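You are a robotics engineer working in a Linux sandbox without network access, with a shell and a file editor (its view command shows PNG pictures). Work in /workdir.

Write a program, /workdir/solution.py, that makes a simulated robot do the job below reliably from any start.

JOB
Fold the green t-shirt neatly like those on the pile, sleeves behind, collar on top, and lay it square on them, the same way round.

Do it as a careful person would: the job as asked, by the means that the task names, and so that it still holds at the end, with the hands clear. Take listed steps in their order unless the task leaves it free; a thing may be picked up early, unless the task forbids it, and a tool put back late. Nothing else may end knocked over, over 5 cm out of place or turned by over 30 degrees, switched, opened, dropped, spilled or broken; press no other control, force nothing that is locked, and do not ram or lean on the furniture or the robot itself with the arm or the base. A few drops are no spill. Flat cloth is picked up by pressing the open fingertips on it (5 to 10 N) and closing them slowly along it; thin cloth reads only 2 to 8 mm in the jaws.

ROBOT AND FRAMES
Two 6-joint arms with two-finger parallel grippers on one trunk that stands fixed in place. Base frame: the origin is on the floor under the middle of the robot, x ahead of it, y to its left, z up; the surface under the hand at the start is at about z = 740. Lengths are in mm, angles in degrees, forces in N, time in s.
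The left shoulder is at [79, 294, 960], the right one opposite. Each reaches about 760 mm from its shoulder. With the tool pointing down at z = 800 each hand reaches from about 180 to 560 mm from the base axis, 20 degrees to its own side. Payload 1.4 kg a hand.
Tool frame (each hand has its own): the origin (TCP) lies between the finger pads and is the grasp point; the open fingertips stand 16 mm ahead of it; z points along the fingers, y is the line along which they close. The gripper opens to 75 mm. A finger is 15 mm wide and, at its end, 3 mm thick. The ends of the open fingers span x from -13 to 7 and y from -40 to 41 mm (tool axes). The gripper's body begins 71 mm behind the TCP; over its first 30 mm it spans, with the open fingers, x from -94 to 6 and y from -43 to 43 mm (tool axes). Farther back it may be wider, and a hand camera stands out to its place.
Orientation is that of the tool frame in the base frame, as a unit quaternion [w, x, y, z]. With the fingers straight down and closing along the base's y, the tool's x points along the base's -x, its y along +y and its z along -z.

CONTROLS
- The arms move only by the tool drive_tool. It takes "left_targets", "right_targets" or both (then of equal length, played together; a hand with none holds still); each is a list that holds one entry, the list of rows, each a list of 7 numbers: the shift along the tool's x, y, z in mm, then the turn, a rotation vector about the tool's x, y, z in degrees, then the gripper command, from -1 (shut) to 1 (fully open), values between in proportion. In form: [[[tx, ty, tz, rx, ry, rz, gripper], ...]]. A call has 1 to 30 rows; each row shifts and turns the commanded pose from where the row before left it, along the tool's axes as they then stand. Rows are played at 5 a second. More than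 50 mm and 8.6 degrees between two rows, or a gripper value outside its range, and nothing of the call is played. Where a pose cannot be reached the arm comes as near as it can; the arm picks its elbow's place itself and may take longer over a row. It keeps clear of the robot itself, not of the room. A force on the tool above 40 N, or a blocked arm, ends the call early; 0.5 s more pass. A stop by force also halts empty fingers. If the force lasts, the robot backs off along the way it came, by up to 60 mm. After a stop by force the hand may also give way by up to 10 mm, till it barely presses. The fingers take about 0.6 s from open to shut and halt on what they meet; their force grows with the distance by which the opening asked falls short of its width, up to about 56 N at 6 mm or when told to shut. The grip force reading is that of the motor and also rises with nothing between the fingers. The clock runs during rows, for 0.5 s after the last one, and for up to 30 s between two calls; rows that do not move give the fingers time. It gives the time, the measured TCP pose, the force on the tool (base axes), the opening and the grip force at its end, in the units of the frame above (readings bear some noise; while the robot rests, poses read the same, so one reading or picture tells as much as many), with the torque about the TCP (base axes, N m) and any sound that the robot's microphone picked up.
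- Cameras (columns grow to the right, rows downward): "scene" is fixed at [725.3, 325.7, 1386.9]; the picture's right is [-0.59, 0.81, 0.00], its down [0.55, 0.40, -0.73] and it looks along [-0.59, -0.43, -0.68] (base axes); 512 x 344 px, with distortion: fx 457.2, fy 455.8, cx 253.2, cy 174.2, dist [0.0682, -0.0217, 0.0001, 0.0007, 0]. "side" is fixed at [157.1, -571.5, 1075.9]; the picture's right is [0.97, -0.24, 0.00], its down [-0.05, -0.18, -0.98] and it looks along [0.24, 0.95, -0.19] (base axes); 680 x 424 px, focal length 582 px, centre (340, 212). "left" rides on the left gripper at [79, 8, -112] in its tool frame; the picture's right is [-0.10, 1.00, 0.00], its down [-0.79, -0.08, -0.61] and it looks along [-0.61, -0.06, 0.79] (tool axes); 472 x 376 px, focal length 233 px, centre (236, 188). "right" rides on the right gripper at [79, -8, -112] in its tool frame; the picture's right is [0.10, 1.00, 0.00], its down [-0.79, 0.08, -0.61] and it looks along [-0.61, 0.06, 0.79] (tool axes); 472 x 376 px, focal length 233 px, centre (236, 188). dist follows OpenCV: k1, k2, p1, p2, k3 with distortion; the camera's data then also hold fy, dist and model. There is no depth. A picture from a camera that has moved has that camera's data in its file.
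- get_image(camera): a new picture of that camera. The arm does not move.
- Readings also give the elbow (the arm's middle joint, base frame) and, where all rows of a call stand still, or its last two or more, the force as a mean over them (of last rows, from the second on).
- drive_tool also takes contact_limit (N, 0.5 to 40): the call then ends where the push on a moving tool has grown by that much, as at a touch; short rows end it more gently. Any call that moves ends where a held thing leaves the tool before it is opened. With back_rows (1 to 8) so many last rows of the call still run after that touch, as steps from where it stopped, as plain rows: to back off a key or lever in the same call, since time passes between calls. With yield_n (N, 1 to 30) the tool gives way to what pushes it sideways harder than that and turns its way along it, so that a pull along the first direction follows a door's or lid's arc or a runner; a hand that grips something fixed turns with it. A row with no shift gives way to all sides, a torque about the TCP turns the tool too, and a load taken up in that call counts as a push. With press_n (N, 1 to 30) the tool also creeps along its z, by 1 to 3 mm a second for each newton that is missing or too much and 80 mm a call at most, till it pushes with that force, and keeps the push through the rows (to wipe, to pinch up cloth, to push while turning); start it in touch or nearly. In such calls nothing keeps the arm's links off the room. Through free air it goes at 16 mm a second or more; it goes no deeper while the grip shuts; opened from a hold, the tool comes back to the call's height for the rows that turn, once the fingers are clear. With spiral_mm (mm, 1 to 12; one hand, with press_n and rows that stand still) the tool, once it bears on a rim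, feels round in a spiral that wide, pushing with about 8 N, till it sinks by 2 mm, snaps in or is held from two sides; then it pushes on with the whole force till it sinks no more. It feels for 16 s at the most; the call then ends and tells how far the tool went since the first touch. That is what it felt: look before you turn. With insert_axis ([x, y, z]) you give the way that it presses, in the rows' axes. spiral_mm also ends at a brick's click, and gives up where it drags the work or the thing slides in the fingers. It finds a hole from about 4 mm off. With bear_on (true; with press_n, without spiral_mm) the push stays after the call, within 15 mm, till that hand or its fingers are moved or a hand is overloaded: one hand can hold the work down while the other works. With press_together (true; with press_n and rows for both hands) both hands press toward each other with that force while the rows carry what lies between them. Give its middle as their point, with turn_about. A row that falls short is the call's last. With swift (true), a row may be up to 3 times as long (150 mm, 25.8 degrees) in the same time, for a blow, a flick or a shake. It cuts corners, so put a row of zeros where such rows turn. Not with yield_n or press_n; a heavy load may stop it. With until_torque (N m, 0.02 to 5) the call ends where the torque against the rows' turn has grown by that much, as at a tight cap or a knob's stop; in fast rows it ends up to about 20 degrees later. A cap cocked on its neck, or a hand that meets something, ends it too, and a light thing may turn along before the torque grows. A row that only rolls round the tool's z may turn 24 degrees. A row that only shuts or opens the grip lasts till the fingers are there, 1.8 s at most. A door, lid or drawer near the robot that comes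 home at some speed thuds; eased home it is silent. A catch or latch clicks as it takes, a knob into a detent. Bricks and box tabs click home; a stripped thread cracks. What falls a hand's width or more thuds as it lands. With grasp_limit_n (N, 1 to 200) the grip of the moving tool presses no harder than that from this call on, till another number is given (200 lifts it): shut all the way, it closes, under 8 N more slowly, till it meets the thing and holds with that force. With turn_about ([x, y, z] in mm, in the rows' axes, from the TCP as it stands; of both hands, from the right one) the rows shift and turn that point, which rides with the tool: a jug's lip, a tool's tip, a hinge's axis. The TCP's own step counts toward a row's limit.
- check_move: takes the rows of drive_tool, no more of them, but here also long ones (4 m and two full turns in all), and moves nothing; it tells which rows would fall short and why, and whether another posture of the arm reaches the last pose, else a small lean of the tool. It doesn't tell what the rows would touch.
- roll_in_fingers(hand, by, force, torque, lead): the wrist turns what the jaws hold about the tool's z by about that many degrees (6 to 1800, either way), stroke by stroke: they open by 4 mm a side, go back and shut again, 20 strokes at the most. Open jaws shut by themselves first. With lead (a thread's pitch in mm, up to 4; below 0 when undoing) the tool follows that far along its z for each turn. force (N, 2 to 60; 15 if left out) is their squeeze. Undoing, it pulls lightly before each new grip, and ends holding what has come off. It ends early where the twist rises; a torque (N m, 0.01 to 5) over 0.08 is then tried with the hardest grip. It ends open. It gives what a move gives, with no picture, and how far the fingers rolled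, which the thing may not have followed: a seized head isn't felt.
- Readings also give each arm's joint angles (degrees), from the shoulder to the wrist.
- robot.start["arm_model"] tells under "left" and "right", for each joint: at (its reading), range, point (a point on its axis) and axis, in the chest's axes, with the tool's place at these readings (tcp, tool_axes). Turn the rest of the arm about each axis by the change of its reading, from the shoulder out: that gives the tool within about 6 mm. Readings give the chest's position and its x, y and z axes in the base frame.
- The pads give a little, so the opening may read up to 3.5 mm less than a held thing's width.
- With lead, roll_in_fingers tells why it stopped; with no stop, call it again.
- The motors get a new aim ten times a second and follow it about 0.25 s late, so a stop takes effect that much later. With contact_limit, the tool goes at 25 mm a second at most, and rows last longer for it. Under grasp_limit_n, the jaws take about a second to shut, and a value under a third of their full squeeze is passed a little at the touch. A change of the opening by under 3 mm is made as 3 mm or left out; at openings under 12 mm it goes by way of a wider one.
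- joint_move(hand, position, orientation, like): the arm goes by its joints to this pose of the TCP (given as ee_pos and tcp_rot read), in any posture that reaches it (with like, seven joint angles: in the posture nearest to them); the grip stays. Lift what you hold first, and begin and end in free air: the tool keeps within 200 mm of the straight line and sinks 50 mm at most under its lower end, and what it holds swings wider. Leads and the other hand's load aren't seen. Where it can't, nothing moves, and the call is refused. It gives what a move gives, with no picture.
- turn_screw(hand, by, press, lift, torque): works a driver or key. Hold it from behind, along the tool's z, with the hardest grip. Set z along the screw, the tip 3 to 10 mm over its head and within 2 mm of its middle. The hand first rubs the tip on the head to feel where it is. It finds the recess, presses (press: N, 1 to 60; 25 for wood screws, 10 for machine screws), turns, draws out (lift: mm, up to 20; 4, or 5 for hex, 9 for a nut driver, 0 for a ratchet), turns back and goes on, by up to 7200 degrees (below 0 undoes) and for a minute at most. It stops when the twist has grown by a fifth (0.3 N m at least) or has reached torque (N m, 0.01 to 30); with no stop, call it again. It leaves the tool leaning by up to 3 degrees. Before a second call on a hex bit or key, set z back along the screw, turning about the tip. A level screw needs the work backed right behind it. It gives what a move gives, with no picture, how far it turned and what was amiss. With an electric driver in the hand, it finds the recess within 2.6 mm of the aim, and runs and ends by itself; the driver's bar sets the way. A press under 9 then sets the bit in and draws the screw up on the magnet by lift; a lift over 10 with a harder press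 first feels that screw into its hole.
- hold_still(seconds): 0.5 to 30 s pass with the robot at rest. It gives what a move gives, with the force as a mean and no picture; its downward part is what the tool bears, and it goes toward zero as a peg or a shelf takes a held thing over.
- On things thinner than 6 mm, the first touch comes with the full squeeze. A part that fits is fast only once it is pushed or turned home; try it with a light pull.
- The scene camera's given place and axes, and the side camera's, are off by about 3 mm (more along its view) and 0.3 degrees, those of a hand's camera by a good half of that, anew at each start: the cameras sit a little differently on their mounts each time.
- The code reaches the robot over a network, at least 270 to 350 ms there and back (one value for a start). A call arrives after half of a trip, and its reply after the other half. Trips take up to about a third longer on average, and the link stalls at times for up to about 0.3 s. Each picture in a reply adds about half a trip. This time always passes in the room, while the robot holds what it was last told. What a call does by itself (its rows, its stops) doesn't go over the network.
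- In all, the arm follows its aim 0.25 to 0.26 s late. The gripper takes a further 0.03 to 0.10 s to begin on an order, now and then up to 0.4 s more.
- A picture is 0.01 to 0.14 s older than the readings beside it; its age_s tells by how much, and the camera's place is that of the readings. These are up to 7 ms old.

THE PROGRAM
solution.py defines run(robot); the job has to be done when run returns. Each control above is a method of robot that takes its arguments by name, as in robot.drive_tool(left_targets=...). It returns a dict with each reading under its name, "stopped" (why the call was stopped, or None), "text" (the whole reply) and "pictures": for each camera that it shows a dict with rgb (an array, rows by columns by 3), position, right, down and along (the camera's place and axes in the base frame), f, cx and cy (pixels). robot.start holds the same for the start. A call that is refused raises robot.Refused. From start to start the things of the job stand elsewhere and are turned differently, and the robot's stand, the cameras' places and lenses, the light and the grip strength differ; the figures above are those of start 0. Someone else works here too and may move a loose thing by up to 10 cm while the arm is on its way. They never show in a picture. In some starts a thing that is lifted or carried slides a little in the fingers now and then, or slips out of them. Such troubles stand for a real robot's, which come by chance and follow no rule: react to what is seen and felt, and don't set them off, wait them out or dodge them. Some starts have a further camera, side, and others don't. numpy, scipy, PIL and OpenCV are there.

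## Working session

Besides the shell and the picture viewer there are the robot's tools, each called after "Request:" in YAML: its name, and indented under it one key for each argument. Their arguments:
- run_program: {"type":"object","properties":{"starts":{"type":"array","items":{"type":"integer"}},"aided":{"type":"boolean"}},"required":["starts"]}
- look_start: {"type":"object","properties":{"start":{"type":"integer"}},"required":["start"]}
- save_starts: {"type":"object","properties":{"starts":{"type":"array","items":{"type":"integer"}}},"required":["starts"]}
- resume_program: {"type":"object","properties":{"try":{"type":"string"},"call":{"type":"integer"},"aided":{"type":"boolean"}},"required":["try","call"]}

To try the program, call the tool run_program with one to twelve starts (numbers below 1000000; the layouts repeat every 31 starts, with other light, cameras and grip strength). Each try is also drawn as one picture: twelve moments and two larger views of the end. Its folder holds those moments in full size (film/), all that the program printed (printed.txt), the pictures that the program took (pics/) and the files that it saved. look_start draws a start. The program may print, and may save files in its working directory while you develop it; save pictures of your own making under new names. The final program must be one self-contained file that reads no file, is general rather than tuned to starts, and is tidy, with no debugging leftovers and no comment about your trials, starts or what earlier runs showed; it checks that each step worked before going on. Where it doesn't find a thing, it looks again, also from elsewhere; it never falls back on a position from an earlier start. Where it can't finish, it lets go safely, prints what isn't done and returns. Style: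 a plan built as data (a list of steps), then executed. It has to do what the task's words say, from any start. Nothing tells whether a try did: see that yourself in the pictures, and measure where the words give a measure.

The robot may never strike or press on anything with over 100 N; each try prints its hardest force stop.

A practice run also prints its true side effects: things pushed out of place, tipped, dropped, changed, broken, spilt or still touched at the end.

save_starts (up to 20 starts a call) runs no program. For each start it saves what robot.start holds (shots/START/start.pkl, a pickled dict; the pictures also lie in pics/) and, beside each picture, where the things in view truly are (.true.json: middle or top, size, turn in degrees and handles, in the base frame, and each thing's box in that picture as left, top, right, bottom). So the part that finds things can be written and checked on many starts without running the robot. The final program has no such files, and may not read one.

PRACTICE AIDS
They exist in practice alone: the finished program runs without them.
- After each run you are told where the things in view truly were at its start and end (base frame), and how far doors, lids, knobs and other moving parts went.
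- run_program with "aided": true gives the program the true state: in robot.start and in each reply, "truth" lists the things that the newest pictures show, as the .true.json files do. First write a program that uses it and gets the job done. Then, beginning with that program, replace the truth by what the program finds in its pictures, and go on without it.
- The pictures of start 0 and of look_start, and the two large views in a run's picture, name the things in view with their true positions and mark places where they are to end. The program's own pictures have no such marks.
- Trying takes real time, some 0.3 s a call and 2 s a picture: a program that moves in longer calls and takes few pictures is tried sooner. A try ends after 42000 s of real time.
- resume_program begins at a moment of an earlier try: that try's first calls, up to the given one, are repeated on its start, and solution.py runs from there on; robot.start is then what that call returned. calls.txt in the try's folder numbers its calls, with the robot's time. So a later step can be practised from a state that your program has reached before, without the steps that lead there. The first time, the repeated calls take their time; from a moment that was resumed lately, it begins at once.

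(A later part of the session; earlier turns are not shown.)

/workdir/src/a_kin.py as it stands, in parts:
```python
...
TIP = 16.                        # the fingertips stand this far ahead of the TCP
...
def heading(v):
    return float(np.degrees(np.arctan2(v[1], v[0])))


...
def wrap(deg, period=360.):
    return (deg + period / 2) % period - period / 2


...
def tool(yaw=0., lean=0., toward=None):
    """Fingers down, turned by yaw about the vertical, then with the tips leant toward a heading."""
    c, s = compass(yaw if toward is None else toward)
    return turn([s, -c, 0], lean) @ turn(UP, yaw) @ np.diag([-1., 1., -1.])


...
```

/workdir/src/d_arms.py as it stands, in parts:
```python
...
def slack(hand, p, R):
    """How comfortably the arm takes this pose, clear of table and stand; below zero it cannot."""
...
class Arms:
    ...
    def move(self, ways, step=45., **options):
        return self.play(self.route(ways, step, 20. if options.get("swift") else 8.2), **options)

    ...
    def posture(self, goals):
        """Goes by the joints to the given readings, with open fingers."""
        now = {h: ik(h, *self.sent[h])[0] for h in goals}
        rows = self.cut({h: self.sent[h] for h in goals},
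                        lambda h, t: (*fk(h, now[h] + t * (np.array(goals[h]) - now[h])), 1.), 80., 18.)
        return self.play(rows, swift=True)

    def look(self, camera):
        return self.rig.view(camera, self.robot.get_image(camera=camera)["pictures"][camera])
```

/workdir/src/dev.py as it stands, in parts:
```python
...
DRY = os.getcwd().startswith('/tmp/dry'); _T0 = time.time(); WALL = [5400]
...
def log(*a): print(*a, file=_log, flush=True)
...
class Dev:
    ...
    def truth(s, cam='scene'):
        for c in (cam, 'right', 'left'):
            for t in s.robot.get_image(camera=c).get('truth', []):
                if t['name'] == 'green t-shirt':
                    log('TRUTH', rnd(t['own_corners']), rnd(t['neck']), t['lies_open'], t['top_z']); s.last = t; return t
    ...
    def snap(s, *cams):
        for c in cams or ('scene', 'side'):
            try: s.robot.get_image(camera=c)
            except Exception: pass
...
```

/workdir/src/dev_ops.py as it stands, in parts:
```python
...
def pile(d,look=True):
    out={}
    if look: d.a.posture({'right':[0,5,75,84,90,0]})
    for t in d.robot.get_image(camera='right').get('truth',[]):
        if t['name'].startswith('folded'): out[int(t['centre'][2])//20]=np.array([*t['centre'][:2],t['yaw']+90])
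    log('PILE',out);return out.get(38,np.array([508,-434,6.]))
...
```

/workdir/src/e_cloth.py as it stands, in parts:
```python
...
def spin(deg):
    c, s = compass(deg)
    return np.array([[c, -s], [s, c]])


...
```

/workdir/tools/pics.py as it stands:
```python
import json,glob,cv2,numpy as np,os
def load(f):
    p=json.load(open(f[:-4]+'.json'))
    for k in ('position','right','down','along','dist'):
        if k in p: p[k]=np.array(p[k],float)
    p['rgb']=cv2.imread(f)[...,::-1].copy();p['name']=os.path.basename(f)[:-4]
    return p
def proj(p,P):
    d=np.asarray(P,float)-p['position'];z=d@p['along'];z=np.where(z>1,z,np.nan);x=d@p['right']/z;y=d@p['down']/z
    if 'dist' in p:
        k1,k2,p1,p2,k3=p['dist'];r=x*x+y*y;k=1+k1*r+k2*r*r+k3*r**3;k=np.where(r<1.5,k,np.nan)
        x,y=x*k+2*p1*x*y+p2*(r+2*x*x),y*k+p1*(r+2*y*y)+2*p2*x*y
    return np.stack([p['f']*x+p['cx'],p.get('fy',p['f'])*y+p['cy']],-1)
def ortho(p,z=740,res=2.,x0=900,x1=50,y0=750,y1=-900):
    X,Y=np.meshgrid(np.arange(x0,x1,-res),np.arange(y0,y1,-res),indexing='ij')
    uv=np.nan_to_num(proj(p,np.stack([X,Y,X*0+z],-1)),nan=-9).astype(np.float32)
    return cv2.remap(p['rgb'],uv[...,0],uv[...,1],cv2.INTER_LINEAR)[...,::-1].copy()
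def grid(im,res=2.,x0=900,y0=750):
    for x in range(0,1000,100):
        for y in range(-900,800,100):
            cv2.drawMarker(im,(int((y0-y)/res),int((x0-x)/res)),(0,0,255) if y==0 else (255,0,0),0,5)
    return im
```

```bash
cd /workdir; cat src/dev.py src/dev_ops.py; cat tools/build.sh tools/dry.py
```

```text
# ---- development helpers
import os, re, time, json, pickle, signal, traceback
class Watchdog(BaseException): pass
def _bark(*a): raise Watchdog()
DRY = os.getcwd().startswith('/tmp/dry'); _T0 = time.time(); WALL = [5400]
def guarded(f):
    def run(robot):
        try:
            signal.signal(signal.SIGPROF, _bark); signal.setitimer(signal.ITIMER_PROF, 400, 5)
        except Exception as e: log('no watchdog', e)
        try: f(robot)
        except BaseException:
            log(traceback.format_exc()); print(traceback.format_exc()[-400:])
        finally:
            try: signal.setitimer(signal.ITIMER_PROF, 0)
            except Exception: pass
        log('wall', int(time.time() - _T0))
    return run
np.set_printoptions(precision=1, suppress=True, linewidth=200)
_log = open('log.txt', 'a')
def log(*a): print(*a, file=_log, flush=True)
def rnd(x): return np.round(np.asarray(x, float)).astype(int).tolist()
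_play = Arms.play; _STATES = []
def _traced(self, paths, **kw):
    if time.time() - _T0 > WALL[0]: raise Watchdog()
    t = time.time(); want = {h: p[-1] for h, p in paths.items()}; ok = _play(self, paths, **kw)
    _STATES.append((self.reply['clock'], dict(self.sent), dict(self.grip))); pickle.dump(_STATES, open('states.pkl', 'wb'))
    odd = [l for l in self.reply['text'].split('\n') if not l.startswith(('left_', 'right_', 'chest', 'clock')) and 'joints allow' not in l]
    log('%5.1fs real %3.0f rows %d' % (self.reply['clock'], time.time() - t, max(map(len, paths.values()))), [o[:110] for o in odd] or '',
        *['| %s %s lean %d err %s F %s gap %.1f' % (h[0], rnd(self.at(h)[0]), np.degrees(np.arccos(-self.at(h)[1][2, 2])), rnd(self.read(h)[0] - want[h][0]), rnd(self.force(h)), self.gap(h)) for h in paths])
    return ok
Arms.play = _traced
SURVEY = [[0, 0, 80, 80, 90, 0], [0, 20, 60, 84, 75, -90], [0, 0, 80, 84, 120, -90], [0, 20, 110, 45, 115, -80], [-10, 35, 80, 50, 90, 20], [0, 15, 90, 70, 90, 30],
          [-20, 10, 70, 84, 90, 60], [0, 0, 80, 84, 90, 90], [0, 0, 80, 84, 70, 90], [20, 10, 70, 84, 74, 110]]
LOOKS = [([0, 5, 75, 84, 95, 90], [0, 5, 75, 84, 88, 90]), ([0, 5, 75, 84, 70, 90], [0, 5, 75, 84, 68, 90]), ([18, 10, 70, 84, 72, 108], [18, 10, 70, 84, 72, 108])]
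class Dev:
    def __init__(s, robot, resume=False):
        s.robot = robot; s.n = 0; s.last = None
        m = re.findall(r'start(\d+)', os.getcwd()); s.start = int(m[-1]) if m else -1
        if resume:
            s.rig = Rig.__new__(Rig); s.rig.__dict__.update(pickle.load(open('/workdir/runs/%s/rig.pkl' % resume, 'rb')))
            pickle.dump(s.rig.__dict__, open('rig.pkl', 'wb'))
            s.a = Arms(robot, s.rig); s.a.grip = {h: -1. if s.a.gap(h) < 15 else s.a.gap(h) / 37.5 - 1 for h in HANDS}
            f = '/workdir/runs/%s/states.pkl' % resume
            if os.path.exists(f) and not os.getcwd().startswith('/tmp/dry'):
                _STATES[:] = [x for x in pickle.load(open(f, 'rb')) if x[0] <= robot.start['clock'] + .35]
                s.a.sent, s.a.grip = dict(_STATES[-1][1]), dict(_STATES[-1][2])
            log('resumed', resume, robot.start['clock'], [rnd(s.a.sent[h][0] - s.a.read(h)[0]) for h in HANDS], s.a.grip); return
        s.rig = Rig(robot.start); s.a = Arms(robot, s.rig); V = []
        for q in SURVEY:
            s.a.posture({h: q for h in HANDS}); V += [s.a.look(h) for h in HANDS]
        V.append(s.a.look('scene'))
        log('fit', s.rig.fit(V), s.rig.x); pickle.dump(s.rig.__dict__, open('rig.pkl', 'wb'))
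    def truth(s, cam='scene'):
        for c in (cam, 'right', 'left'):
            for t in s.robot.get_image(camera=c).get('truth', []):
                if t['name'] == 'green t-shirt':
                    log('TRUTH', rnd(t['own_corners']), rnd(t['neck']), t['lies_open'], t['top_z']); s.last = t; return t
    def top(s, tag=''):
        V = []
        for l, r in LOOKS:
            s.a.posture({'left': l, 'right': r}); V += [s.a.look(h) for h in HANDS]
        tv = TopView(V, s.rig.table); t = s.truth('left'); im = tv.rgb[..., ::-1].copy()
        pickle.dump(dict(rgb=tv.rgb, cloth=tv.cloth, truth=t, table=s.rig.table), open('top%02d.pkl' % s.n, 'wb'))
        if t:
            for p, n in zip(t['own_corners'] + [t['neck']], ('H1', 'H2', 'S1', 'S2', 'N')):
                c = np.int32(tv.cell(p[:2])); cv2.circle(im, c, 2, (0, 0, 255), -1); cv2.putText(im, n, c + 4, 0, .4, (255, 0, 0))
        cv2.imwrite('top%02d%s.png' % (s.n, tag), im); s.n += 1
        return tv, t
    def snap(s, *cams):
        for c in cams or ('scene', 'side'):
            try: s.robot.get_image(camera=c)
            except Exception: pass
    def grasp_tool(s, h, xy, yaw, z=TABLE_Z, stiff=1.):
        """closing direction level, as near to yaw as the reach allows"""
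        out = heading(np.r_[xy, 0] - shoulder(h))
        C = [(y, l) for y in out + np.arange(-110, 111, 5.) for l in np.arange(-30, 51, 5.)]
        R = np.array([tool(*c) for c in C]); y, l = np.array(C).T
        ease = np.min([slack(h, np.array([*xy, z + dz]) - TIP * R[:, :, 2], R) for dz in (-3, 45)], 0)
        cost = stiff * np.abs(wrap(y - yaw, getattr(s, 'period', 180))) + .7 * np.abs(l) + .15 * np.abs(y - out) + 8 * np.clip(4 - ease, 0, None) + 1e3 * (ease < 0)
        if cost.min() > 1e3: raise ValueError('out of reach %s %s' % (h, rnd(xy)))
        return C[int(cost.argmin())]
    def pinch(s, T, depth=10, open_=.6, z=TABLE_Z, pics=True, rows=7, high=100):
        P = {}; s.yaw = getattr(s, 'yaw', {})
        idle = [h for h in HANDS if h not in T and s.a.grip[h] > -.9]
        if idle: s.a.posture({h: [-25, 5, 75, 84, 90, 60] for h in idle})
        for h, (xy, yaw) in T.items():
            y, lean = s.grasp_tool(h, xy, yaw, z); R = tool(y, lean); s.yaw[h] = y
            P[h] = (np.array([*xy, z]) - TIP * R[:, 2], R); log('pinch', h, rnd(xy), 'asked', int(yaw), 'yaw', int(y), 'lean', lean)
        s.a.move({h: [(p + UP * high, steer(h, R, [p + UP * high], [s.yaw[h]])[0], open_)] for h, (p, R) in P.items()}, 75, swift=True)
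        s.a.move({h: [(p + UP * 45, R, open_), (p + UP * 10, R, open_), (p - UP * depth, R, open_)] for h, (p, R) in P.items()})
        if pics: s.snap(*T)
        for k in range(3):
            gs = np.r_[np.linspace(min(s.a.grip[h] for h in T), -1, rows + 1)[1:], -1] if k == 0 else [-1, -1]
            if s.a.move({h: [(p - UP * depth, R @ turn(UP, .25 * (-1) ** i), g) for i, g in enumerate(gs)] for h, (p, R) in P.items()}): break
        if pics: s.snap(*T)
    def carry(s, W, step=45., **kw): return s.a.carry(W, step, **kw)
    def release(s, hands, up=70, g=-.2):
        s.a.move({h: [(s.a.aim(h)[0] + UP * k, s.a.aim(h)[1], g) for k in (1.5, 3, 6, up)] for h in hands})
    def corners(s):
        t = s.truth(); return [np.array(p[:2]) for p in t['own_corners']] + [np.array(t['neck'][:2])]
    def stretch(s, mid, along, D0, D1, step=35):
        """along: unit vector from the right hand to the left"""
        for D in range(D0, D1, step):
            s.carry({h: [np.array(mid) + SIGN[h] * D / 2 * np.array(along)] for h in HANDS})
            got = np.linalg.norm(s.a.at('left')[0] - s.a.at('right')[0])
            if D - got > 24: break
        log('D', D, got); return got
def heap_points(d):
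    P0=np.array([334+193j,448+83j,302+122j,417+260j,537+116j]);P=np.array([complex(*p) for p in d.corners()])
    k=[0,1,2,4];P0=P0[k];P=P[k]
    r=np.vdot(P0-P0.mean(),P-P.mean());r/=abs(r)
    def f(x,y): z=(complex(x,y)-P0.mean())*r+P.mean();return np.array([z.real,z.imag])
    return f,np.degrees(np.angle(r))
def both(d,path,yc,D,dz=0,**k): return d.carry({h:[(w[0],yc+SIGN[h]*D/2,w[1]-(dz if h=='right' and w[1]>800 else 0)) for w in path] for h in HANDS},**k)
def side_of(d,top,y=420):
    s=Side(blobs(top)[0],d.rig.table);log('side',s.origin,s.turn,s.fit,rnd(np.nan_to_num(s.miss,nan=-1)))
    if DRY: s.origin,s.turn,s.fit=np.array([310.,y]),0,1
    return s
def op3(d,top):
    a=d.a;s=side_of(d,top)
    if s.fit<.7: return
    b=blobs(top)[0];across=compass(s.turn)
    width=[(b.edge(s.at(100,v),across)-s.at(0,v))@across for v in (40,150,300,450,560)];log('width',rnd(width))
    if DRY: width=[370]*5
    out=max(-85,d.rig.table[0]+25-s.at(0,540)[0],222-s.at(0,540)[0]);P={'left':(14,16),'right':(out,543+(out+118)*.42-20)}
    F={'left':width[1]-282-5,'right':width[3]-282-5}
    d.pinch({h:(s.at(*P[h]),s.turn) for h in HANDS},open_=.3)
    W={}
    for h in HANDS:
        r=F[h]-P[h][0];W[h]=[(*s.at(F[h]-r*np.cos(t),P[h][1]),768+(r*.8-8)*np.sin(t)+8*t/np.pi) for t in np.radians([30,60,90,120,150,180])]
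    d.carry(W,35.);d.snap();d.release(HANDS);top,t=d.top();return top
def bones(hand,p,R):
    q=ik(hand,p,R)[0];a2,a3,a4=np.radians(np.cumsum(q[1:4]));Z=turn(UP,-SIGN[hand]*q[0])
    j2=np.array([20.,0,0]);e=j2+264*np.array([np.sin(a2),0,np.cos(a2)]);e2=e+60*np.array([-np.cos(a3),0,np.sin(a3)])
    j4=e2+245*np.array([np.sin(a3),0,np.cos(a3)]);j5=j4+74*np.array([np.sin(a4),0,np.cos(a4)])
    return np.array([shoulder(hand)+Z@v for v in (j2,e,e2,j4,j5)]+[p+R@[-44,0,-80],p])
def apart(L,Rr):
    f=lambda B:np.vstack([np.linspace(a,b,6) for a,b in zip(B,B[1:])])
    return np.linalg.norm(f(L)[:,None]-f(Rr),axis=-1).min()
_play2=Arms.play
def _checked(self,paths,**kw):
    n=max(map(len,paths.values()));g=lambda h,i:(paths[h][min(i,len(paths[h])-1)] if h in paths else self.sent[h])[:2]
    c=min(apart(*[bones(h,*g(h,i)) for h in HANDS]) for i in range(n))
    if c<150: log('NEAR',int(c))
    ok=_play2(self,paths,**kw)
    if not ok and 'other arm' in self.reply['text']: raise Watchdog()
    return ok
Arms.play=_checked
def pair(d,path,D,**k):
    """path: (x,y,z,heading of the collar side)"""
    return d.carry({h:[(*(np.array(w[:2])+SIGN[h]*D/2*compass(w[3]+90)),w[2],d.yaw[h]+w[3]-d.head0) for w in path] for h in HANDS},**k)
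def pile(d,look=True):
    out={}
    if look: d.a.posture({'right':[0,5,75,84,90,0]})
    for t in d.robot.get_image(camera='right').get('truth',[]):
        if t['name'].startswith('folded'): out[int(t['centre'][2])//20]=np.array([*t['centre'][:2],t['yaw']+90])
    log('PILE',out);return out.get(38,np.array([508,-434,6.]))
def slide(d,c,goal,top=779,depth=28):
    a=d.a;n=int(np.linalg.norm(goal[:2]-c[:2])/40)+1;way=np.linspace(c,goal,n+1)
    for lean in range(0,50,5):
        R=[tool(w[2],lean) for w in way]
        if min(slack('right',np.array([*w[:2],top+dz])-TIP*r[:,2],r) for w,r in zip(way,R) for dz in (-depth,40))>3: break
    P=lambda k,z:(np.array([*way[k,:2],z])-TIP*R[k][:,2],R[k],1.)
    a.move({'right':[P(0,top+70)]},75,swift=True);a.move({'right':[P(0,top+z) for z in (25,10,0,-10,-20,-depth)]})
    a.move({'right':[P(k,top-depth) for k in range(1,n+1)]},22.);a.move({'right':[P(n,top-10),P(n,top+8),P(n,top+70)]})
#!/bin/bash
# build.sh exp/file.py : development build
cd /workdir; cat src/[a-z]_*.py src/dev.py src/dev_ops.py "$1" > solution.py; python3 -m py_compile solution.py
"""dry.py start... : runs solution.py against a fake robot (limits, reach, exceptions)"""
import sys,os,pickle,json,copy,time,numpy as np
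from scipy.spatial.transform import Rotation as Rot
src=open('/workdir/solution.py').read()
for n in map(int,sys.argv[1:]):
    d=f'/tmp/dry/x_start{n}';os.makedirs(d,exist_ok=True);os.chdir(d);open('log.txt','w')
    G={'__name__':'sol'};exec(compile(src,'solution.py','exec'),G)
    st=pickle.load(open(f'/workdir/shots/{n%31}/start.pkl','rb'))
    import glob
    tr=json.load(open(glob.glob(f'/workdir/shots/{n%31}/**/*scene.true.json',recursive=True)[0]))
    if isinstance(tr,dict): tr=[v for v in tr.values() if isinstance(v,list)][0]
    class Fake:
        class Refused(Exception): pass
        start=dict(st,truth=tr);clock=0;rows=0
        pose={h:(np.array(st[h+'_ee_pos'],float),G['quat'](st[h+'_tcp_rot'])) for h in G['HANDS']};gap={'left':75,'right':75}
        def reply(s,text=''):
            r=dict(s.start,clock=s.clock,stopped=None,text=text)
            for h,(p,R) in s.pose.items():
                q=Rot.from_matrix(R).as_quat();r[h+'_ee_pos']=list(p);r[h+'_tcp_rot']=[q[3],*q[:3]];r[h+'_finger_gap']=s.gap[h]
            return r
        def drive_tool(s,**k):
            m=3 if k.get('swift') else 1;text=''
            for h in G['HANDS']:
                if h+'_targets' not in k: continue
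                rows=k[h+'_targets'][0];assert 1<=len(rows)<=30
                for r in rows:
                    assert np.linalg.norm(r[:3])<=50*m and np.linalg.norm(r[3:6])<=8.6*m and -1<=r[6]<=1,r
                    p,R=s.pose[h];s.pose[h]=(p+R@r[:3],R@Rot.from_rotvec(r[3:6],degrees=True).as_matrix());s.gap[h]=max(6,37.5*(1+r[6]))
                    if G['slack'](h,*s.pose[h])<-.5: text='SLACK %s %s'%(h,s.pose[h][0].round())
            s.clock+=.2*len(rows)+.8
            return s.reply(text)
        def hold_still(s,seconds): s.clock+=seconds;return s.reply()
        def get_image(s,camera):
            if camera not in st['pictures']: raise s.Refused()
            return dict(stopped=None,text='',truth=tr,pictures={camera:st['pictures'][camera]})
    G['Rig'].fit=lambda self,V:(self.x.__setitem__(slice(0,4),[195,895,-704,592]),.9)[1]
    t=time.time();f=Fake();G['run'](f);print(n,'sim',round(f.clock),'cpu',round(time.time()-t,1),os.popen('grep -c SLACK log.txt').read().strip(),'slack')
```

```bash
cd /workdir; for f in e6 e8 e9 e14 e15 e16 e17; do echo "## $f"; cat exp/$f.py; done; cat tools/zoom.py tools/lib.py tools/mont.py tools/tops.py
```

```text
## e6
def heap_points(d):
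    P0=np.array([334+193j,448+83j,302+122j,417+260j,537+116j]);P=np.array([complex(*p) for p in d.corners()])
    r=np.vdot(P0-P0.mean(),P-P.mean());r/=abs(r)
    def f(x,y): z=(complex(x,y)-P0.mean())*r+P.mean();return np.array([z.real,z.imag])
    return f,np.degrees(np.angle(r))
def both(d,path,yc,D,**k): return d.carry({h:[(w[0],yc+SIGN[h]*D/2,w[1]) for w in path] for h in HANDS},**k)
@guarded
def run(robot):
    WALL[0]=2400
    d=Dev(robot);a=d.a;yc=min(130,d.rig.table[3]-330)
    f,rot=heap_points(d);sh=f(550,200)
    if np.linalg.norm(sh-[60,-300])>605:
        goal=np.array([min(sh[0],480),0]);goal[1]=-300+np.sqrt(590**2-(goal[0]-60)**2);goal[1]=min(goal[1],sh[1])
        tip=f(385,-132);d.pinch({'right':(tip,rot)},open_=.8)
        d.carry({'right':[(*tip,790),(*(tip+(goal-sh)*1.15),790)]});d.release(['right']);d.top()
        f,rot=heap_points(d);sh=f(550,200)
    d.pinch({'right':(sh,rot+19)})
    p=a.aim('right')[0]
    d.carry({'right':[(p[0],p[1],830),(p[0]+10,p[1]-70,950)]});d.snap()
    H1,H2,S1,S2,N=d.corners();a.look('left')
    d.pinch({'left':(H1+12*compass(rot),rot-20)},open_=.3)
    p=a.aim('right')[0]
    d.carry({'right':[(p[0],p[1]-40,980),(420,yc-190,1050,0)],'left':[(*a.aim('left')[0][:2],850),(420,yc+190,1050,0)]})
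    D=d.stretch((420,yc,1050),(0,1,0),490,660)+5;d.snap();d.truth()
    both(d,[(380,1290),(275,1280)],yc,D);d.snap();d.truth()
    both(d,[(270,1200),(380,1080),(580,880),(690,785)],yc,D)
    d.snap();d.release(HANDS);top,t=d.top()
    s=Side(blobs(top)[0],d.rig.table);log('side',s.origin,s.turn,s.fit,s.miss.round())
    if DRY: s.origin,s.turn=np.array([320,yc+290.]),0
    elif s.fit<.7: return
    d.pinch({'left':(s.at(110,20),s.turn+90),'right':(s.at(110,613),s.turn+90)},open_=.3)
    d.carry({h:[a.aim(h)[0]+[0,0,60]] for h in HANDS})
    D=d.stretch((420,yc,950),(0,1,0),590,700,20)+5;d.snap();d.truth()
    both(d,[(380,1270),(275,1260)],yc,D);d.snap();d.truth()
    both(d,[(260,1190),(340,1110),(580,880),(680,790),(690,772)],yc,D)
    d.snap();d.release(HANDS);top,t=d.top()
## e8
@guarded
def run(robot):
    WALL[0]=2400
    d=Dev(robot,'014_start0');a=d.a;yc=150
    d.pinch({'left':((440,550),86),'right':((368,-50),86)},open_=.2)
    d.carry({h:[a.aim(h)[0]+[0,0,60]] for h in HANDS})
    D=d.stretch((400,yc+40,950),(0,1,0),610,700,15)-3;d.snap()
    both(d,[(380,1250),(275,1240)],yc,D);d.snap();d.truth()
    both(d,[(255,1180),(335,1100),(560,880),(650,790),(665,772)],yc,D)
    d.snap();d.release(HANDS);top,t=d.top()
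    op3(d,top)
## e9
@guarded
def run(robot):
    WALL[0]=2400
    d=Dev(robot,'016_start0');a=d.a;yc=150;D=636
    both(d,[(310,1255),(345,1243),(550,1038)],yc,D);d.snap()
    both(d,[(470,955),(400,860),(375,815)],yc,D);d.snap()
    both(d,[(300,785),(288,772)],yc,D)
    d.snap();d.release(HANDS);top,t=d.top()
## e14
def clear(d,ways):
    if DRY: return True
    rows={}
    for h,path in d.a.route(ways,150.,20.).items():
        p0,R0=d.a.sent[h];rows[h+'_targets']=[[]]
        for p,R,g in path: rows[h+'_targets'][0].append([float(v) for v in (*R0.T@(p-p0),*rotvec(R0.T@R),g)]);p0,R0=p,R
    t=d.robot.check_move(**rows)['text'];log('check',t[:150]);return 'short' not in t
@guarded
def run(robot):
    WALL[0]=2400
    d=Dev(robot,'017_start0');a=d.a;d.head0=-90;d.period=360
    d.pinch({'right':((330,165),0)},open_=1.)
    Rr=tool(10,45,80)
    a.move({'right':[(np.array([330,155,770.]),Rr,None)]})
    for yaw,lean in ((0,0),(0,-10),(-15,0),(-25,10),(-35,20)):
        R=tool(yaw,lean);p=np.array([502,165,740.])-TIP*R[:,2]
        if clear(d,{'left':[(p+UP*100,R,1.),(p-UP*10,R,1.)]}): break
    d.grasp_tool=lambda *k:(yaw,lean)
    d.pinch({'left':((502,165),0)},open_=1.)
    D=180
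    a.move({'left':[(np.array([504,165,810.]),tool(yaw,15,-40),None),(np.array([504,130,880.]),tool(0,25,-50),None)],'right':[(np.array([328,165,810.]),Rr,None),(np.array([328,115,880.]),tool(15,40,75),None)]});d.snap()
    pair(d,[(420,40,1020,-70),(450,30,1100,-45)],D);d.snap()
    pair(d,[(540,90,1140,-15),(630,120,1135,0)],D);d.snap();d.truth()
    pair(d,[(610,120,1075,0),(335,120,800,0),(300,120,778,0)],D);d.snap()
    d.release(HANDS,g=0);d.top()
## e15
def pile(d):
    out={}
    for t in d.robot.get_image(camera='right').get('truth',[]):
        if t['name'].startswith('folded'): out[int(t['centre'][2])//20]=np.array([*t['centre'][:2],t['yaw']+90])
    log('PILE',out);return out.get(38,np.array([508,-434,6.]))
@guarded
def run(robot):
    WALL[0]=1200
    d=Dev(robot,'023_start0');a=d.a
    a.posture({'left':[-25,5,75,84,90,60],'right':[-10,5,75,84,90,0]});c=pile(d)
    for off,mv,g,depth in (((0,0),(-50,120),1,16),((120,0),(0,-150),-1,16),((120,0),(0,150),-1,16),((120,0),(0,-150),1,16),((-120,0),(0,150),-1,16),((120,0),(0,-150),-1,10),((120,0),(0,150),-1,25),((-120,0),(0,-150),-1,16)):
        s=c[:2]+spin(c[2])@off;e=s+mv;log('DRAG',off,mv,g,depth)
        def P(xy,z):
            r=np.linalg.norm(xy-[60,-300]);lean=np.clip((r-440)/4.5,0,48);R=tool(heading(xy-[60,-300]),lean);return (np.array([*xy,z])-TIP*R[:,2],R,g)
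        a.move({'right':[P(s,850)]},75,swift=True);a.move({'right':[P(s,800),P(s,785),P(s,775),P(s,779-depth)]})
        a.move({'right':[P(s+(e-s)*k/4,779-depth) for k in (1,2,3,4)]},20.);a.move({'right':[P(e,790),P(e,850)]})
        a.posture({'right':[-10,5,75,84,90,0]});c=pile(d)
    rng=np.random.default_rng(1);out=[]
    for h in HANDS:
        a.posture({k:[-25,5,75,84,90,60] if k!=h else [35,30,60,60,90,0] for k in HANDS});n=0
        for k in range(20000):
            p=rng.uniform([190,-400,755],[380,100,900])*[1,SIGN[h],1];o=heading(p-shoulder(h));R=tool(o+rng.uniform(-60,60),rng.uniform(0,55),o+rng.normal(0,20))
            if slack(h,p,R)<2: continue
            p0,R0=a.sent[h]
            try: t=robot.check_move(**{h+'_targets':[[[float(v) for v in (*R0.T@(p-p0),*rotvec(R0.T@R),1)]]]})['text'] if not DRY else ''
            except robot.Refused as e: t='REFUSED'
            out.append((h,p,R,t));n+=1
            if n>=150: break
    pickle.dump(out,open('trunk.pkl','wb'))
## e16
@guarded
def run(robot):
    WALL[0]=2400
    d=Dev(robot,'023_start0');a=d.a
    a.posture({'left':[-25,5,75,84,90,60]});c=pile(d)
    slide(d,c,np.array([420,-225,8.]));c=pile(d)
    if DRY: c=np.array([430,-240,8.])
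    d.yaw={'left':-90,'right':90};d.head0=0;D=176
    R={h:turn([0,-1,0],8)@tool(d.yaw[h],20) for h in HANDS}
    P=lambda h,x,z,g:(np.array([x,126+SIGN[h]*D/2,z])-TIP*R[h][:,2],R[h],g)
    a.move({h:[P(h,289,850,.5)] for h in HANDS},75,swift=True)
    a.move({h:[P(h,289,z,.5) for z in (785,760,748,736)] for h in HANDS});d.snap('left','right')
    a.move({h:[P(h,289+16*t,736,.5-1.5*min(t,1)) for t in np.arange(1,10)/8] for h in HANDS});d.snap('left','right')
    D+=4
    pair(d,[(320,126,830,0),(470,70,1050,0)],D);d.snap()
    u=compass(c[2]);at=lambda s,z:(*(c[:2]+s*u),z,c[2])
    pair(d,[(540,-40,1170,4),at(175,1180)],D);d.snap();d.truth()
    pair(d,[at(160,1115),at(-125,840),at(-160,817)],D);d.snap()
    d.release(HANDS,g=0);d.top();pile(d)
## e17
@guarded
def run(robot):
    WALL[0]=2400
    d=Dev(robot,'025_start0');a=d.a
    a.posture({'left':[-25,5,75,84,90,60]});c=pile(d)
    slide(d,c,np.array([515,-450,3.]),top=790,depth=28);d.snap()
    d.top();pile(d)
"""zoom.py run_dir first_pic last_pic [x1 x0 y1 y0 [mm/px]] : sharp top view from the hand pictures, with a grid"""
exec(open('/workdir/tools/lib.py').read())
import re
d=sys.argv[1];n=int(re.findall(r'start(\d+)',d)[0]);rig=Rig(start_of(n));rig.__dict__.update(pickle.load(open(d+'/rig.pkl','rb')))
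fs=[f for f in sorted(glob.glob(d+'/pics/*.png')) if f.endswith(('left.png','right.png'))]
a,b=int(sys.argv[2]),int(sys.argv[3]);fs=fs[a:b or None]
x1,x0,y1,y0=map(float,sys.argv[4:8]) if len(sys.argv)>7 else (800,140,560,-260)
c=float(sys.argv[8]) if len(sys.argv)>8 else .7
TopView.CELL=c;TopView.X0=x1;TopView.Y0=y1;TopView.SHAPE=(int((x1-x0)/c),int((y1-y0)/c))
tv=TopView(views_of(rig,fs),rig.table,z=float(os.environ.get('Z',745)));im=cv2.convertScaleAbs(tv.rgb[...,::-1],alpha=1.35,beta=-25)
for x in range(0,1000,100):
    for y in range(-800,800,100):
        p=np.int32(tv.cell([x,y]));cv2.drawMarker(im,p,(255,0,0),0,7)
        if x==200: cv2.putText(im,str(y),p+[3,14],0,.45,(255,0,0))
    cv2.putText(im,str(x),(2,int(tv.cell([x,0])[1])),0,.45,(255,0,0))
cv2.imwrite('/workdir/v/a.png',im)
if 'PILE' in os.environ:
    c=np.array(eval(os.environ['PILE']),float)
    for grow,col in ((0,(0,0,255)),(15,(0,255,255))):
        P=c[:2]+(np.array([(1,1),(1,-1),(-1,-1),(-1,1)])*[186+grow,143+grow])@spin(c[2]).T;cv2.polylines(im,[np.int32(tv.cell(P))],True,col,1)
    cv2.imwrite('/workdir/v/a.png',im)
import sys,glob,pickle,json,os,time
sys.path.insert(0,'/workdir/tools')
from pics import load
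from mont import mont
for _f in sorted(glob.glob('/workdir/src/[a-z]_*.py')): exec(compile(open(_f).read(),_f,'exec'))
np.set_printoptions(precision=2,suppress=True,linewidth=200)
def start_of(n): return pickle.load(open(f'/workdir/shots/{n%31}/start.pkl','rb'))
def views_of(rig,fs): return [rig.view(f[:-4].split('_')[-1],load(f)) for f in fs]
import sys,cv2,numpy as np
def mont(files,cols,out,scale=1.0,labels=None):
    ims=[cv2.imread(f) if isinstance(f,str) else f for f in files]
    ims=[cv2.resize(i,None,fx=scale,fy=scale,interpolation=cv2.INTER_AREA if scale<1 else cv2.INTER_CUBIC) for i in ims]
    h=max(i.shape[0] for i in ims);w=max(i.shape[1] for i in ims)
    rows=(len(ims)+cols-1)//cols
    M=np.zeros((rows*h,cols*w,3),np.uint8)
    for k,i in enumerate(ims):
        if i.ndim==2: i=cv2.cvtColor(i,cv2.COLOR_GRAY2BGR)
        i=i.copy()
        l=labels[k] if labels else (files[k].split('/')[-1][:-4] if isinstance(files[k],str) else str(k))
        cv2.putText(i,l,(3,14),0,0.5,(0,0,0),3);cv2.putText(i,l,(3,14),0,0.5,(0,255,255),1)
        M[k//cols*h:k//cols*h+i.shape[0],k%cols*w:k%cols*w+i.shape[1]]=i
    cv2.imwrite(out,M)
if __name__=='__main__':
    mont(sys.argv[4:],int(sys.argv[2]),sys.argv[1],float(sys.argv[3]))
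"""tops.py cols scale files: crops of top views into v/a.png"""
import cv2,numpy as np,sys,re
cols,k=int(sys.argv[1]),float(sys.argv[2]);ims=[]
for f in sys.argv[3:]:
    im=cv2.imread(f)
    if im is None: continue
    im=cv2.resize(im[80:440,60:int(__import__('os').environ.get('R',540))],None,fx=k,fy=k,interpolation=cv2.INTER_CUBIC)
    cv2.putText(im,re.sub(r'runs/|start|\.png|top','',f),(5,20),0,.6,(0,0,0),2);ims.append(im)
while len(ims)%cols: ims.append(ims[0]*0)
cv2.imwrite('/workdir/v/a.png',np.vstack([np.hstack(ims[i:i+cols]) for i in range(0,len(ims),cols)]))
```

```bash
cd /workdir; ls runs/025_start0 runs/025_start0/pics | head -60; cat runs/025_start0/log.txt | cut -c1-220; tail -5 runs/025_start0/calls.txt | cut -c1-200
```

```text
runs/025_start0:
calls.txt
film
film.png
log.txt
pics
printed.txt
rig.pkl
solution.py
states.pkl
top00.pkl
top00.png

runs/025_start0/pics:
217_left.json
217_left.png
220_right.json
220_right.png
227_right.json
227_right.png
230_left.json
230_left.png
231_right.json
231_right.png
234_left.json
234_left.png
235_right.json
235_right.png
237_scene.json
237_scene.png
238_side.json
238_side.png
240_scene.json
240_scene.png
241_side.json
241_side.png
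242_scene.json
242_scene.png
244_scene.json
244_scene.png
245_side.json
245_side.png
248_left.json
248_left.png
249_right.json
249_right.png
251_left.json
251_left.png
252_right.json
252_right.png
254_left.json
254_left.png
255_right.json
255_right.png
256_left.json
256_left.png
259_right.json
259_right.png
resumed 023_start0 199.7 [[3, -1, -3], [2, 1, 0]] {'left': 1.0, 'right': 1.0}
201.7s real   2 rows 4  | l [375, 393, 1093] lean 16 err [3, -3, 1] F [6, 3, 5] gap 74.5
203.7s real   2 rows 6  | r [358, -302, 1081] lean 15 err [4, 3, 0] F [3, -1, 2] gap 75.0
PILE {38: array([ 508., -434.,    6.]), 37: array([ 511., -424.,    4.])}
206.0s real   2 rows 5  | r [509, -432, 865] lean 0 err [1, 2, 0] F [-10, 3, -2] gap 75.0
208.3s real   3 rows 7  | r [514, -434, 791] lean 1 err [6, 0, 24] F [5, -1, 8] gap 75.0
211.5s real   6 rows 12  | r [449, -244, 793] lean 6 err [30, -19, 26] F [7, -5, 11] gap 74.5
213.2s real   3 rows 4  | r [420, -229, 860] lean 0 err [0, -4, -5] F [-2, -1, -2] gap 75.0
214.8s real   1 rows 4  | r [356, -302, 1081] lean 15 err [2, 2, 0] F [-2, 1, -4] gap 75.0
PILE {38: array([ 441., -244.,   13.]), 37: array([ 443., -235.,   10.])}
218.1s real   2 rows 10  | l [289, 222, 868] lean 21 err [3, 2, 3] F [1, 0, 2] gap 56.4 | r [287, 27, 867] lean 21 err [0, -6, 2] F [-4, -4, -2] gap 56.0
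220.0s real  11 rows 5  | l [291, 220, 763] lean 21 err [4, 0, 12] F [-2, 2, 18] gap 56.6 | r [291, 34, 763] lean 22 err [4, 2, 12] F [-2, -3, 8] gap 56.0
223.6s real  73 rows 9  | l [315, 214, 763] lean 23 err [10, -5, 12] F [-6, 0, 14] gap 7.2 | r [307, 41, 764] lean 23 err [2, 9, 13] F [-4, -3, 4] gap 7.2
227.5s real  69 rows 10  | l [470, 164, 1050] lean 32 err [0, 4, 0] F [-10, 2, -6] gap 6.8 | r [467, -20, 1051] lean 28 err [-3, 0, 1] F [-2, -1, -2] gap 6.7
231.7s real  65 rows 12  | l [592, -112, 1170] lean 82 err [0, 5, -10] F [-12, 9, -9] gap 6.7 | r [629, -291, 1176] lean 67 err [-2, 1, -4] F [-11, 3, -9] gap 6.7
TRUTH [[608, -182, 861], [649, -225, 885], [622, -211, 926], [600, -191, 946]] [666, -178, 862] 0.07 1196.0
236.8s real  82 rows 14  | l [274, -192, 829] lean 54 err [9, 0, 12] F [2, 0, 1] gap 6.7 | r [311, -367, 818] lean 16 err [6, 1, 1] F [4, -1, -1] gap 6.5
239.7s real  34 rows 5  | l [269, -189, 880] lean 52 err [4, 4, -7] F [-2, 6, -3] gap 37.6 | r [304, -368, 881] lean 15 err [-2, 0, -6] F [0, 1, -2] gap 37.4
242.7s real   2 rows 11  | l [409, 264, 1090] lean 16 err [3, -1, -5] F [-2, -1, -4] gap 74.7 | r [396, -255, 1093] lean 15 err [0, -1, 0] F [-4, 0, -5] gap 75.0
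244.9s real   1 rows 2  | l [400, 198, 1121] lean 26 err [4, 0, -2] F [4, 1, 3] gap 74.7 | r [389, -205, 1116] lean 24 err [0, -3, -2] F [0, -2, 0] gap 75.0
247.2s real   1 rows 2  | l [386, 96, 1124] lean 25 err [0, 1, 4] F [-7, 1, -7] gap 74.7 | r [381, -105, 1111] lean 22 err [-1, -1, 0] F [-4, -2, -5] gap 75.0
TRUTH [[575, -174, 790], [582, -271, 790], [544, -238, 794], [514, -214, 788]] [607, -181, 781] 0.3 816.0
251.0s real   2 rows 6  | r [358, -301, 1080] lean 15 err [4, 3, -1] F [2, 0, 1] gap 75.0
PILE {38: array([ 441., -244.,   13.]), 37: array([ 443., -235.,   10.])}
wall 463
215 247.5 s get_image
216 248.0 s get_image
217 248.8 s get_image
218 251.0 s drive_tool
219 251.3 s get_image
```

```bash
cd /workdir; python3 tools/mont.py v/a.png 2 1.3 runs/025_start0/pics/245_side.png runs/025_start0/pics/244_scene.png start0/pics/000_side.png runs/025_start0/pics/259_right.png
```

```text
(no output)
```

View /workdir/v/a.png

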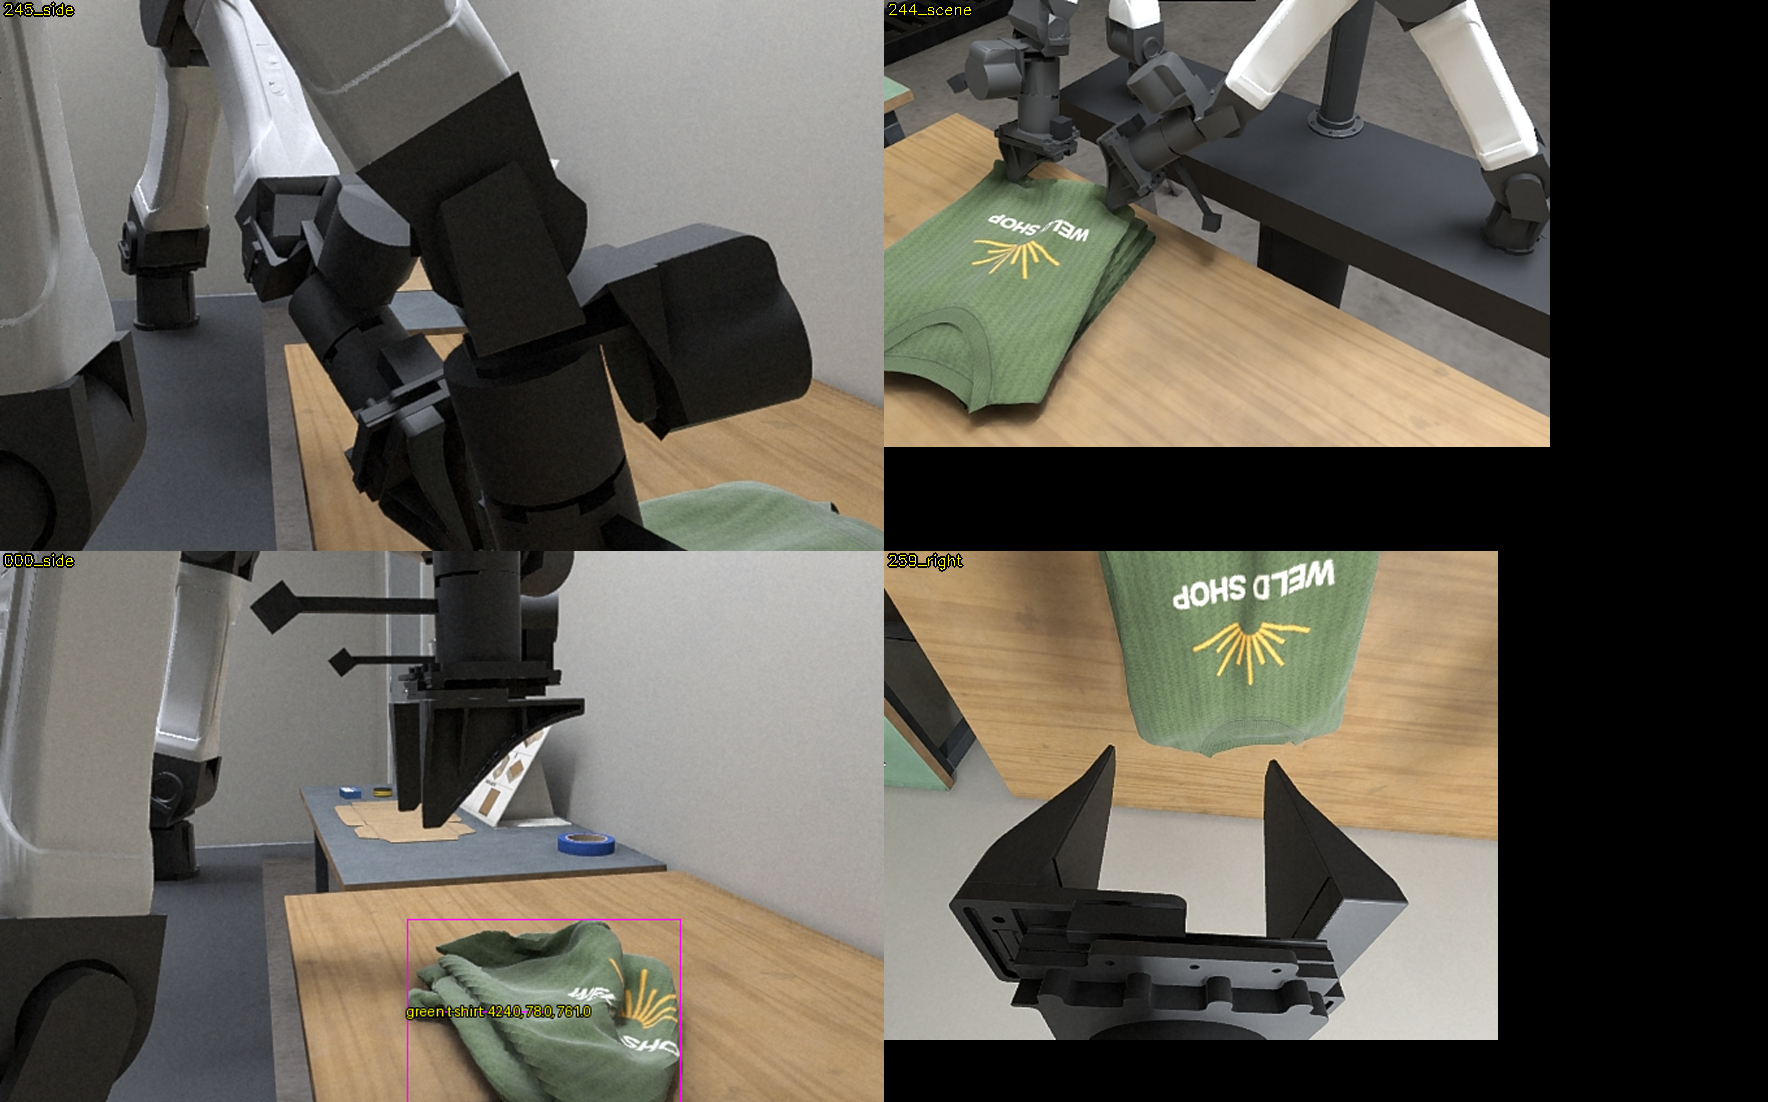

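```bash
cd /workdir
cat > exp/e18.py <<'E'
def push(d,c,goal,lean=22):
    a=d.a;v=goal[:2]-c[:2];dist=np.linalg.norm(v);n=int(dist/40)+1;way=np.linspace(c,goal,n+1)
    off=np.clip(-143*np.tan(np.radians(wrap(heading(v)-(c[2]+goal[2])/2+90))),-90,90);log('off',off)
    def P(k,out,z):
        R=tool(way[k,2]+90,-lean);p=way[k,:2]+spin(way[k,2])@[off,143+7+out];return (np.array([*p,z])-TIP*R[:,2],R,1.)
    log([round(float(slack('right',*P(k,0,743)[:2]))) for k in range(n+1)])
    a.move({'right':[P(0,35,860)]},75,swift=True);a.move({'right':[P(0,35,z) for z in (790,765,752,743)]});d.snap('right')
    a.move({'right':[P(0,0,743)]+[P(k,0,743) for k in range(1,n+1)]},22.);d.snap('right','scene');a.move({'right':[P(n,30,750),P(n,45,860)]})
@guarded
def run(robot):
    WALL[0]=2400
    d=Dev(robot,'025_start0');a=d.a
    a.posture({'left':[-25,5,75,84,90,60]});c=pile(d)
    if DRY: c=np.array([441,-244,13.])
    push(d,c,np.array([508,-434,6.]));pile(d);d.snap()
    for q in ([-15,5,75,84,90,0],[-15,5,75,84,90,90],[-10,20,60,84,90,0]):
        a.posture({'right':q});a.look('right')
    d.truth('right')
E
tools/build.sh exp/e18.py; timeout 300 python3 tools/dry.py 0; cut -c1-200 /tmp/dry/x_start0/log.txt
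```

```text
0 sim 19 cpu 0.1 0 slack
resumed 025_start0 0.0 [[0, 0, 0], [0, 0, 0]] {'left': 1.0, 'right': 1.0}
  1.8s real   0 rows 5 [''] | l [372, 395, 1092] lean 17 err [0, 0, 0] F [0, 0, -2] gap 75.0
  3.4s real   0 rows 4 [''] | r [354, -304, 1081] lean 15 err [0, 0, 0] F [1, 0, 0] gap 75.0
PILE {}
off -25.019891666229604
[19, 19, 19, 19, 19, 19, 19]
  5.4s real   0 rows 6 [''] | r [374, -64, 875] lean 21 err [0, 0, 0] F [1, 0, 0] gap 75.0
  7.2s real   0 rows 5 [''] | r [374, -64, 758] lean 21 err [0, 0, 0] F [1, 0, 0] gap 75.0
 10.8s real   0 rows 14 [''] | r [467, -281, 758] lean 22 err [0, 0, 0] F [1, 0, 0] gap 75.0
 12.4s real   0 rows 4 [''] | r [462, -237, 875] lean 21 err [0, 0, 0] F [1, 0, 0] gap 75.0
 14.4s real   0 rows 6 [''] | r [354, -304, 1081] lean 15 err [0, 0, 0] F [1, 0, 0] gap 75.0
PILE {}
 15.4s real   0 rows 1 [''] | r [343, -380, 1081] lean 15 err [0, 0, 0] F [1, 0, 0] gap 75.0
 17.4s real   0 rows 6 [''] | r [395, -349, 1092] lean 15 err [0, 0, 0] F [1, 0, 0] gap 75.0
 19.4s real   0 rows 6 [''] | r [415, -367, 1066] lean 15 err [0, 0, 0] F [1, 0, 0] gap 75.0
TRUTH [[334, 193, 741], [448, 83, 745], [302, 122, 744], [417, 260, 741]] [537, 116, 741] 0.24 818.0
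wall 0
```

Request:
resume_program:
  try: "025_start0"
  call: 219
  aided: true

```text
start 0: the program ran to its end; ended at 276 s after 21 calls; force stops 0; side effects: none; picture: runs/027_start0/film.png
truly, at the start (base frame, mm): green t-shirt middle [424.0, 78.0, 761.0], its own corners (two of the hem, then the upper outer ends) [[334.0, 193.0, 741.0], [448.0, 83.0, 745.0], [302.0, 122.0, 744.0], [417.0, 260.0, 741.0]], the middle of its top edge [537.0, 116.0, 741.0], 24% lying open
truly, at the end (base frame, mm): green t-shirt middle [477.0, -433.0, 792.0], its own corners (two of the hem, then the upper outer ends) [[615.0, -369.0, 789.0], [615.0, -466.0, 790.0], [580.0, -430.0, 794.0], [551.0, -404.0, 788.0]], the middle of its top edge [647.0, -379.0, 781.0], 30% lying open; folded green t-shirt middle [477.0, -428.0, 769.0], turned -82.0 degrees; folded green t-shirt middle [480.0, -417.0, 749.0], turned -84.0 degrees
```

```bash
cd /workdir; cut -c1-200 runs/027_start0/log.txt; python3 tools/mont.py v/a.png 3 1.2 $(ls runs/027_start0/pics/*.png | tail -9)
```

```text
resumed 025_start0 251.3 [[0, 0, -4], [-4, -2, 1]] {'left': 1.0, 'right': 1.0}
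253.1s real   1 rows 4  | l [376, 393, 1094] lean 16 err [3, -2, 2] F [-1, -1, -1] gap 74.7
254.1s real   1 rows 1  | r [357, -302, 1080] lean 15 err [3, 2, -1] F [4, 1, 2] gap 75.0
PILE {38: array([ 441., -244.,   13.]), 37: array([ 443., -235.,   10.])}
off -25.019891666229604
[19, 19, 19, 19, 19, 19, 19]
256.6s real   2 rows 6  | r [374, -65, 877] lean 21 err [0, -2, 2] F [-3, -3, 0] gap 75.0
258.4s real   1 rows 5  | r [376, -61, 764] lean 20 err [2, 3, 6] F [0, 1, 2] gap 75.0
262.5s real  61 rows 14  | r [465, -277, 757] lean 20 err [-1, 5, 0] F [-5, 0, 0] gap 75.0
265.1s real   6 rows 4  | r [461, -239, 867] lean 21 err [-2, -3, -8] F [0, -1, -2] gap 75.0
267.1s real   1 rows 6  | r [357, -305, 1077] lean 15 err [3, -1, -4] F [-4, 0, -5] gap 75.0
PILE {38: array([ 477., -428.,    8.]), 37: array([ 480., -417.,    6.])}
269.5s real   1 rows 1  | r [345, -380, 1079] lean 15 err [2, 1, -2] F [0, -1, -2] gap 75.0
272.0s real   1 rows 6  | r [396, -349, 1090] lean 15 err [1, 0, -2] F [2, 0, 0] gap 75.0
274.7s real   2 rows 6  | r [414, -369, 1067] lean 15 err [-1, -3, 1] F [-9, 2, -6] gap 75.0
TRUTH [[615, -369, 789], [615, -466, 790], [580, -430, 794], [551, -404, 788]] [647, -379, 781] 0.3 815.0
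wall 91
```

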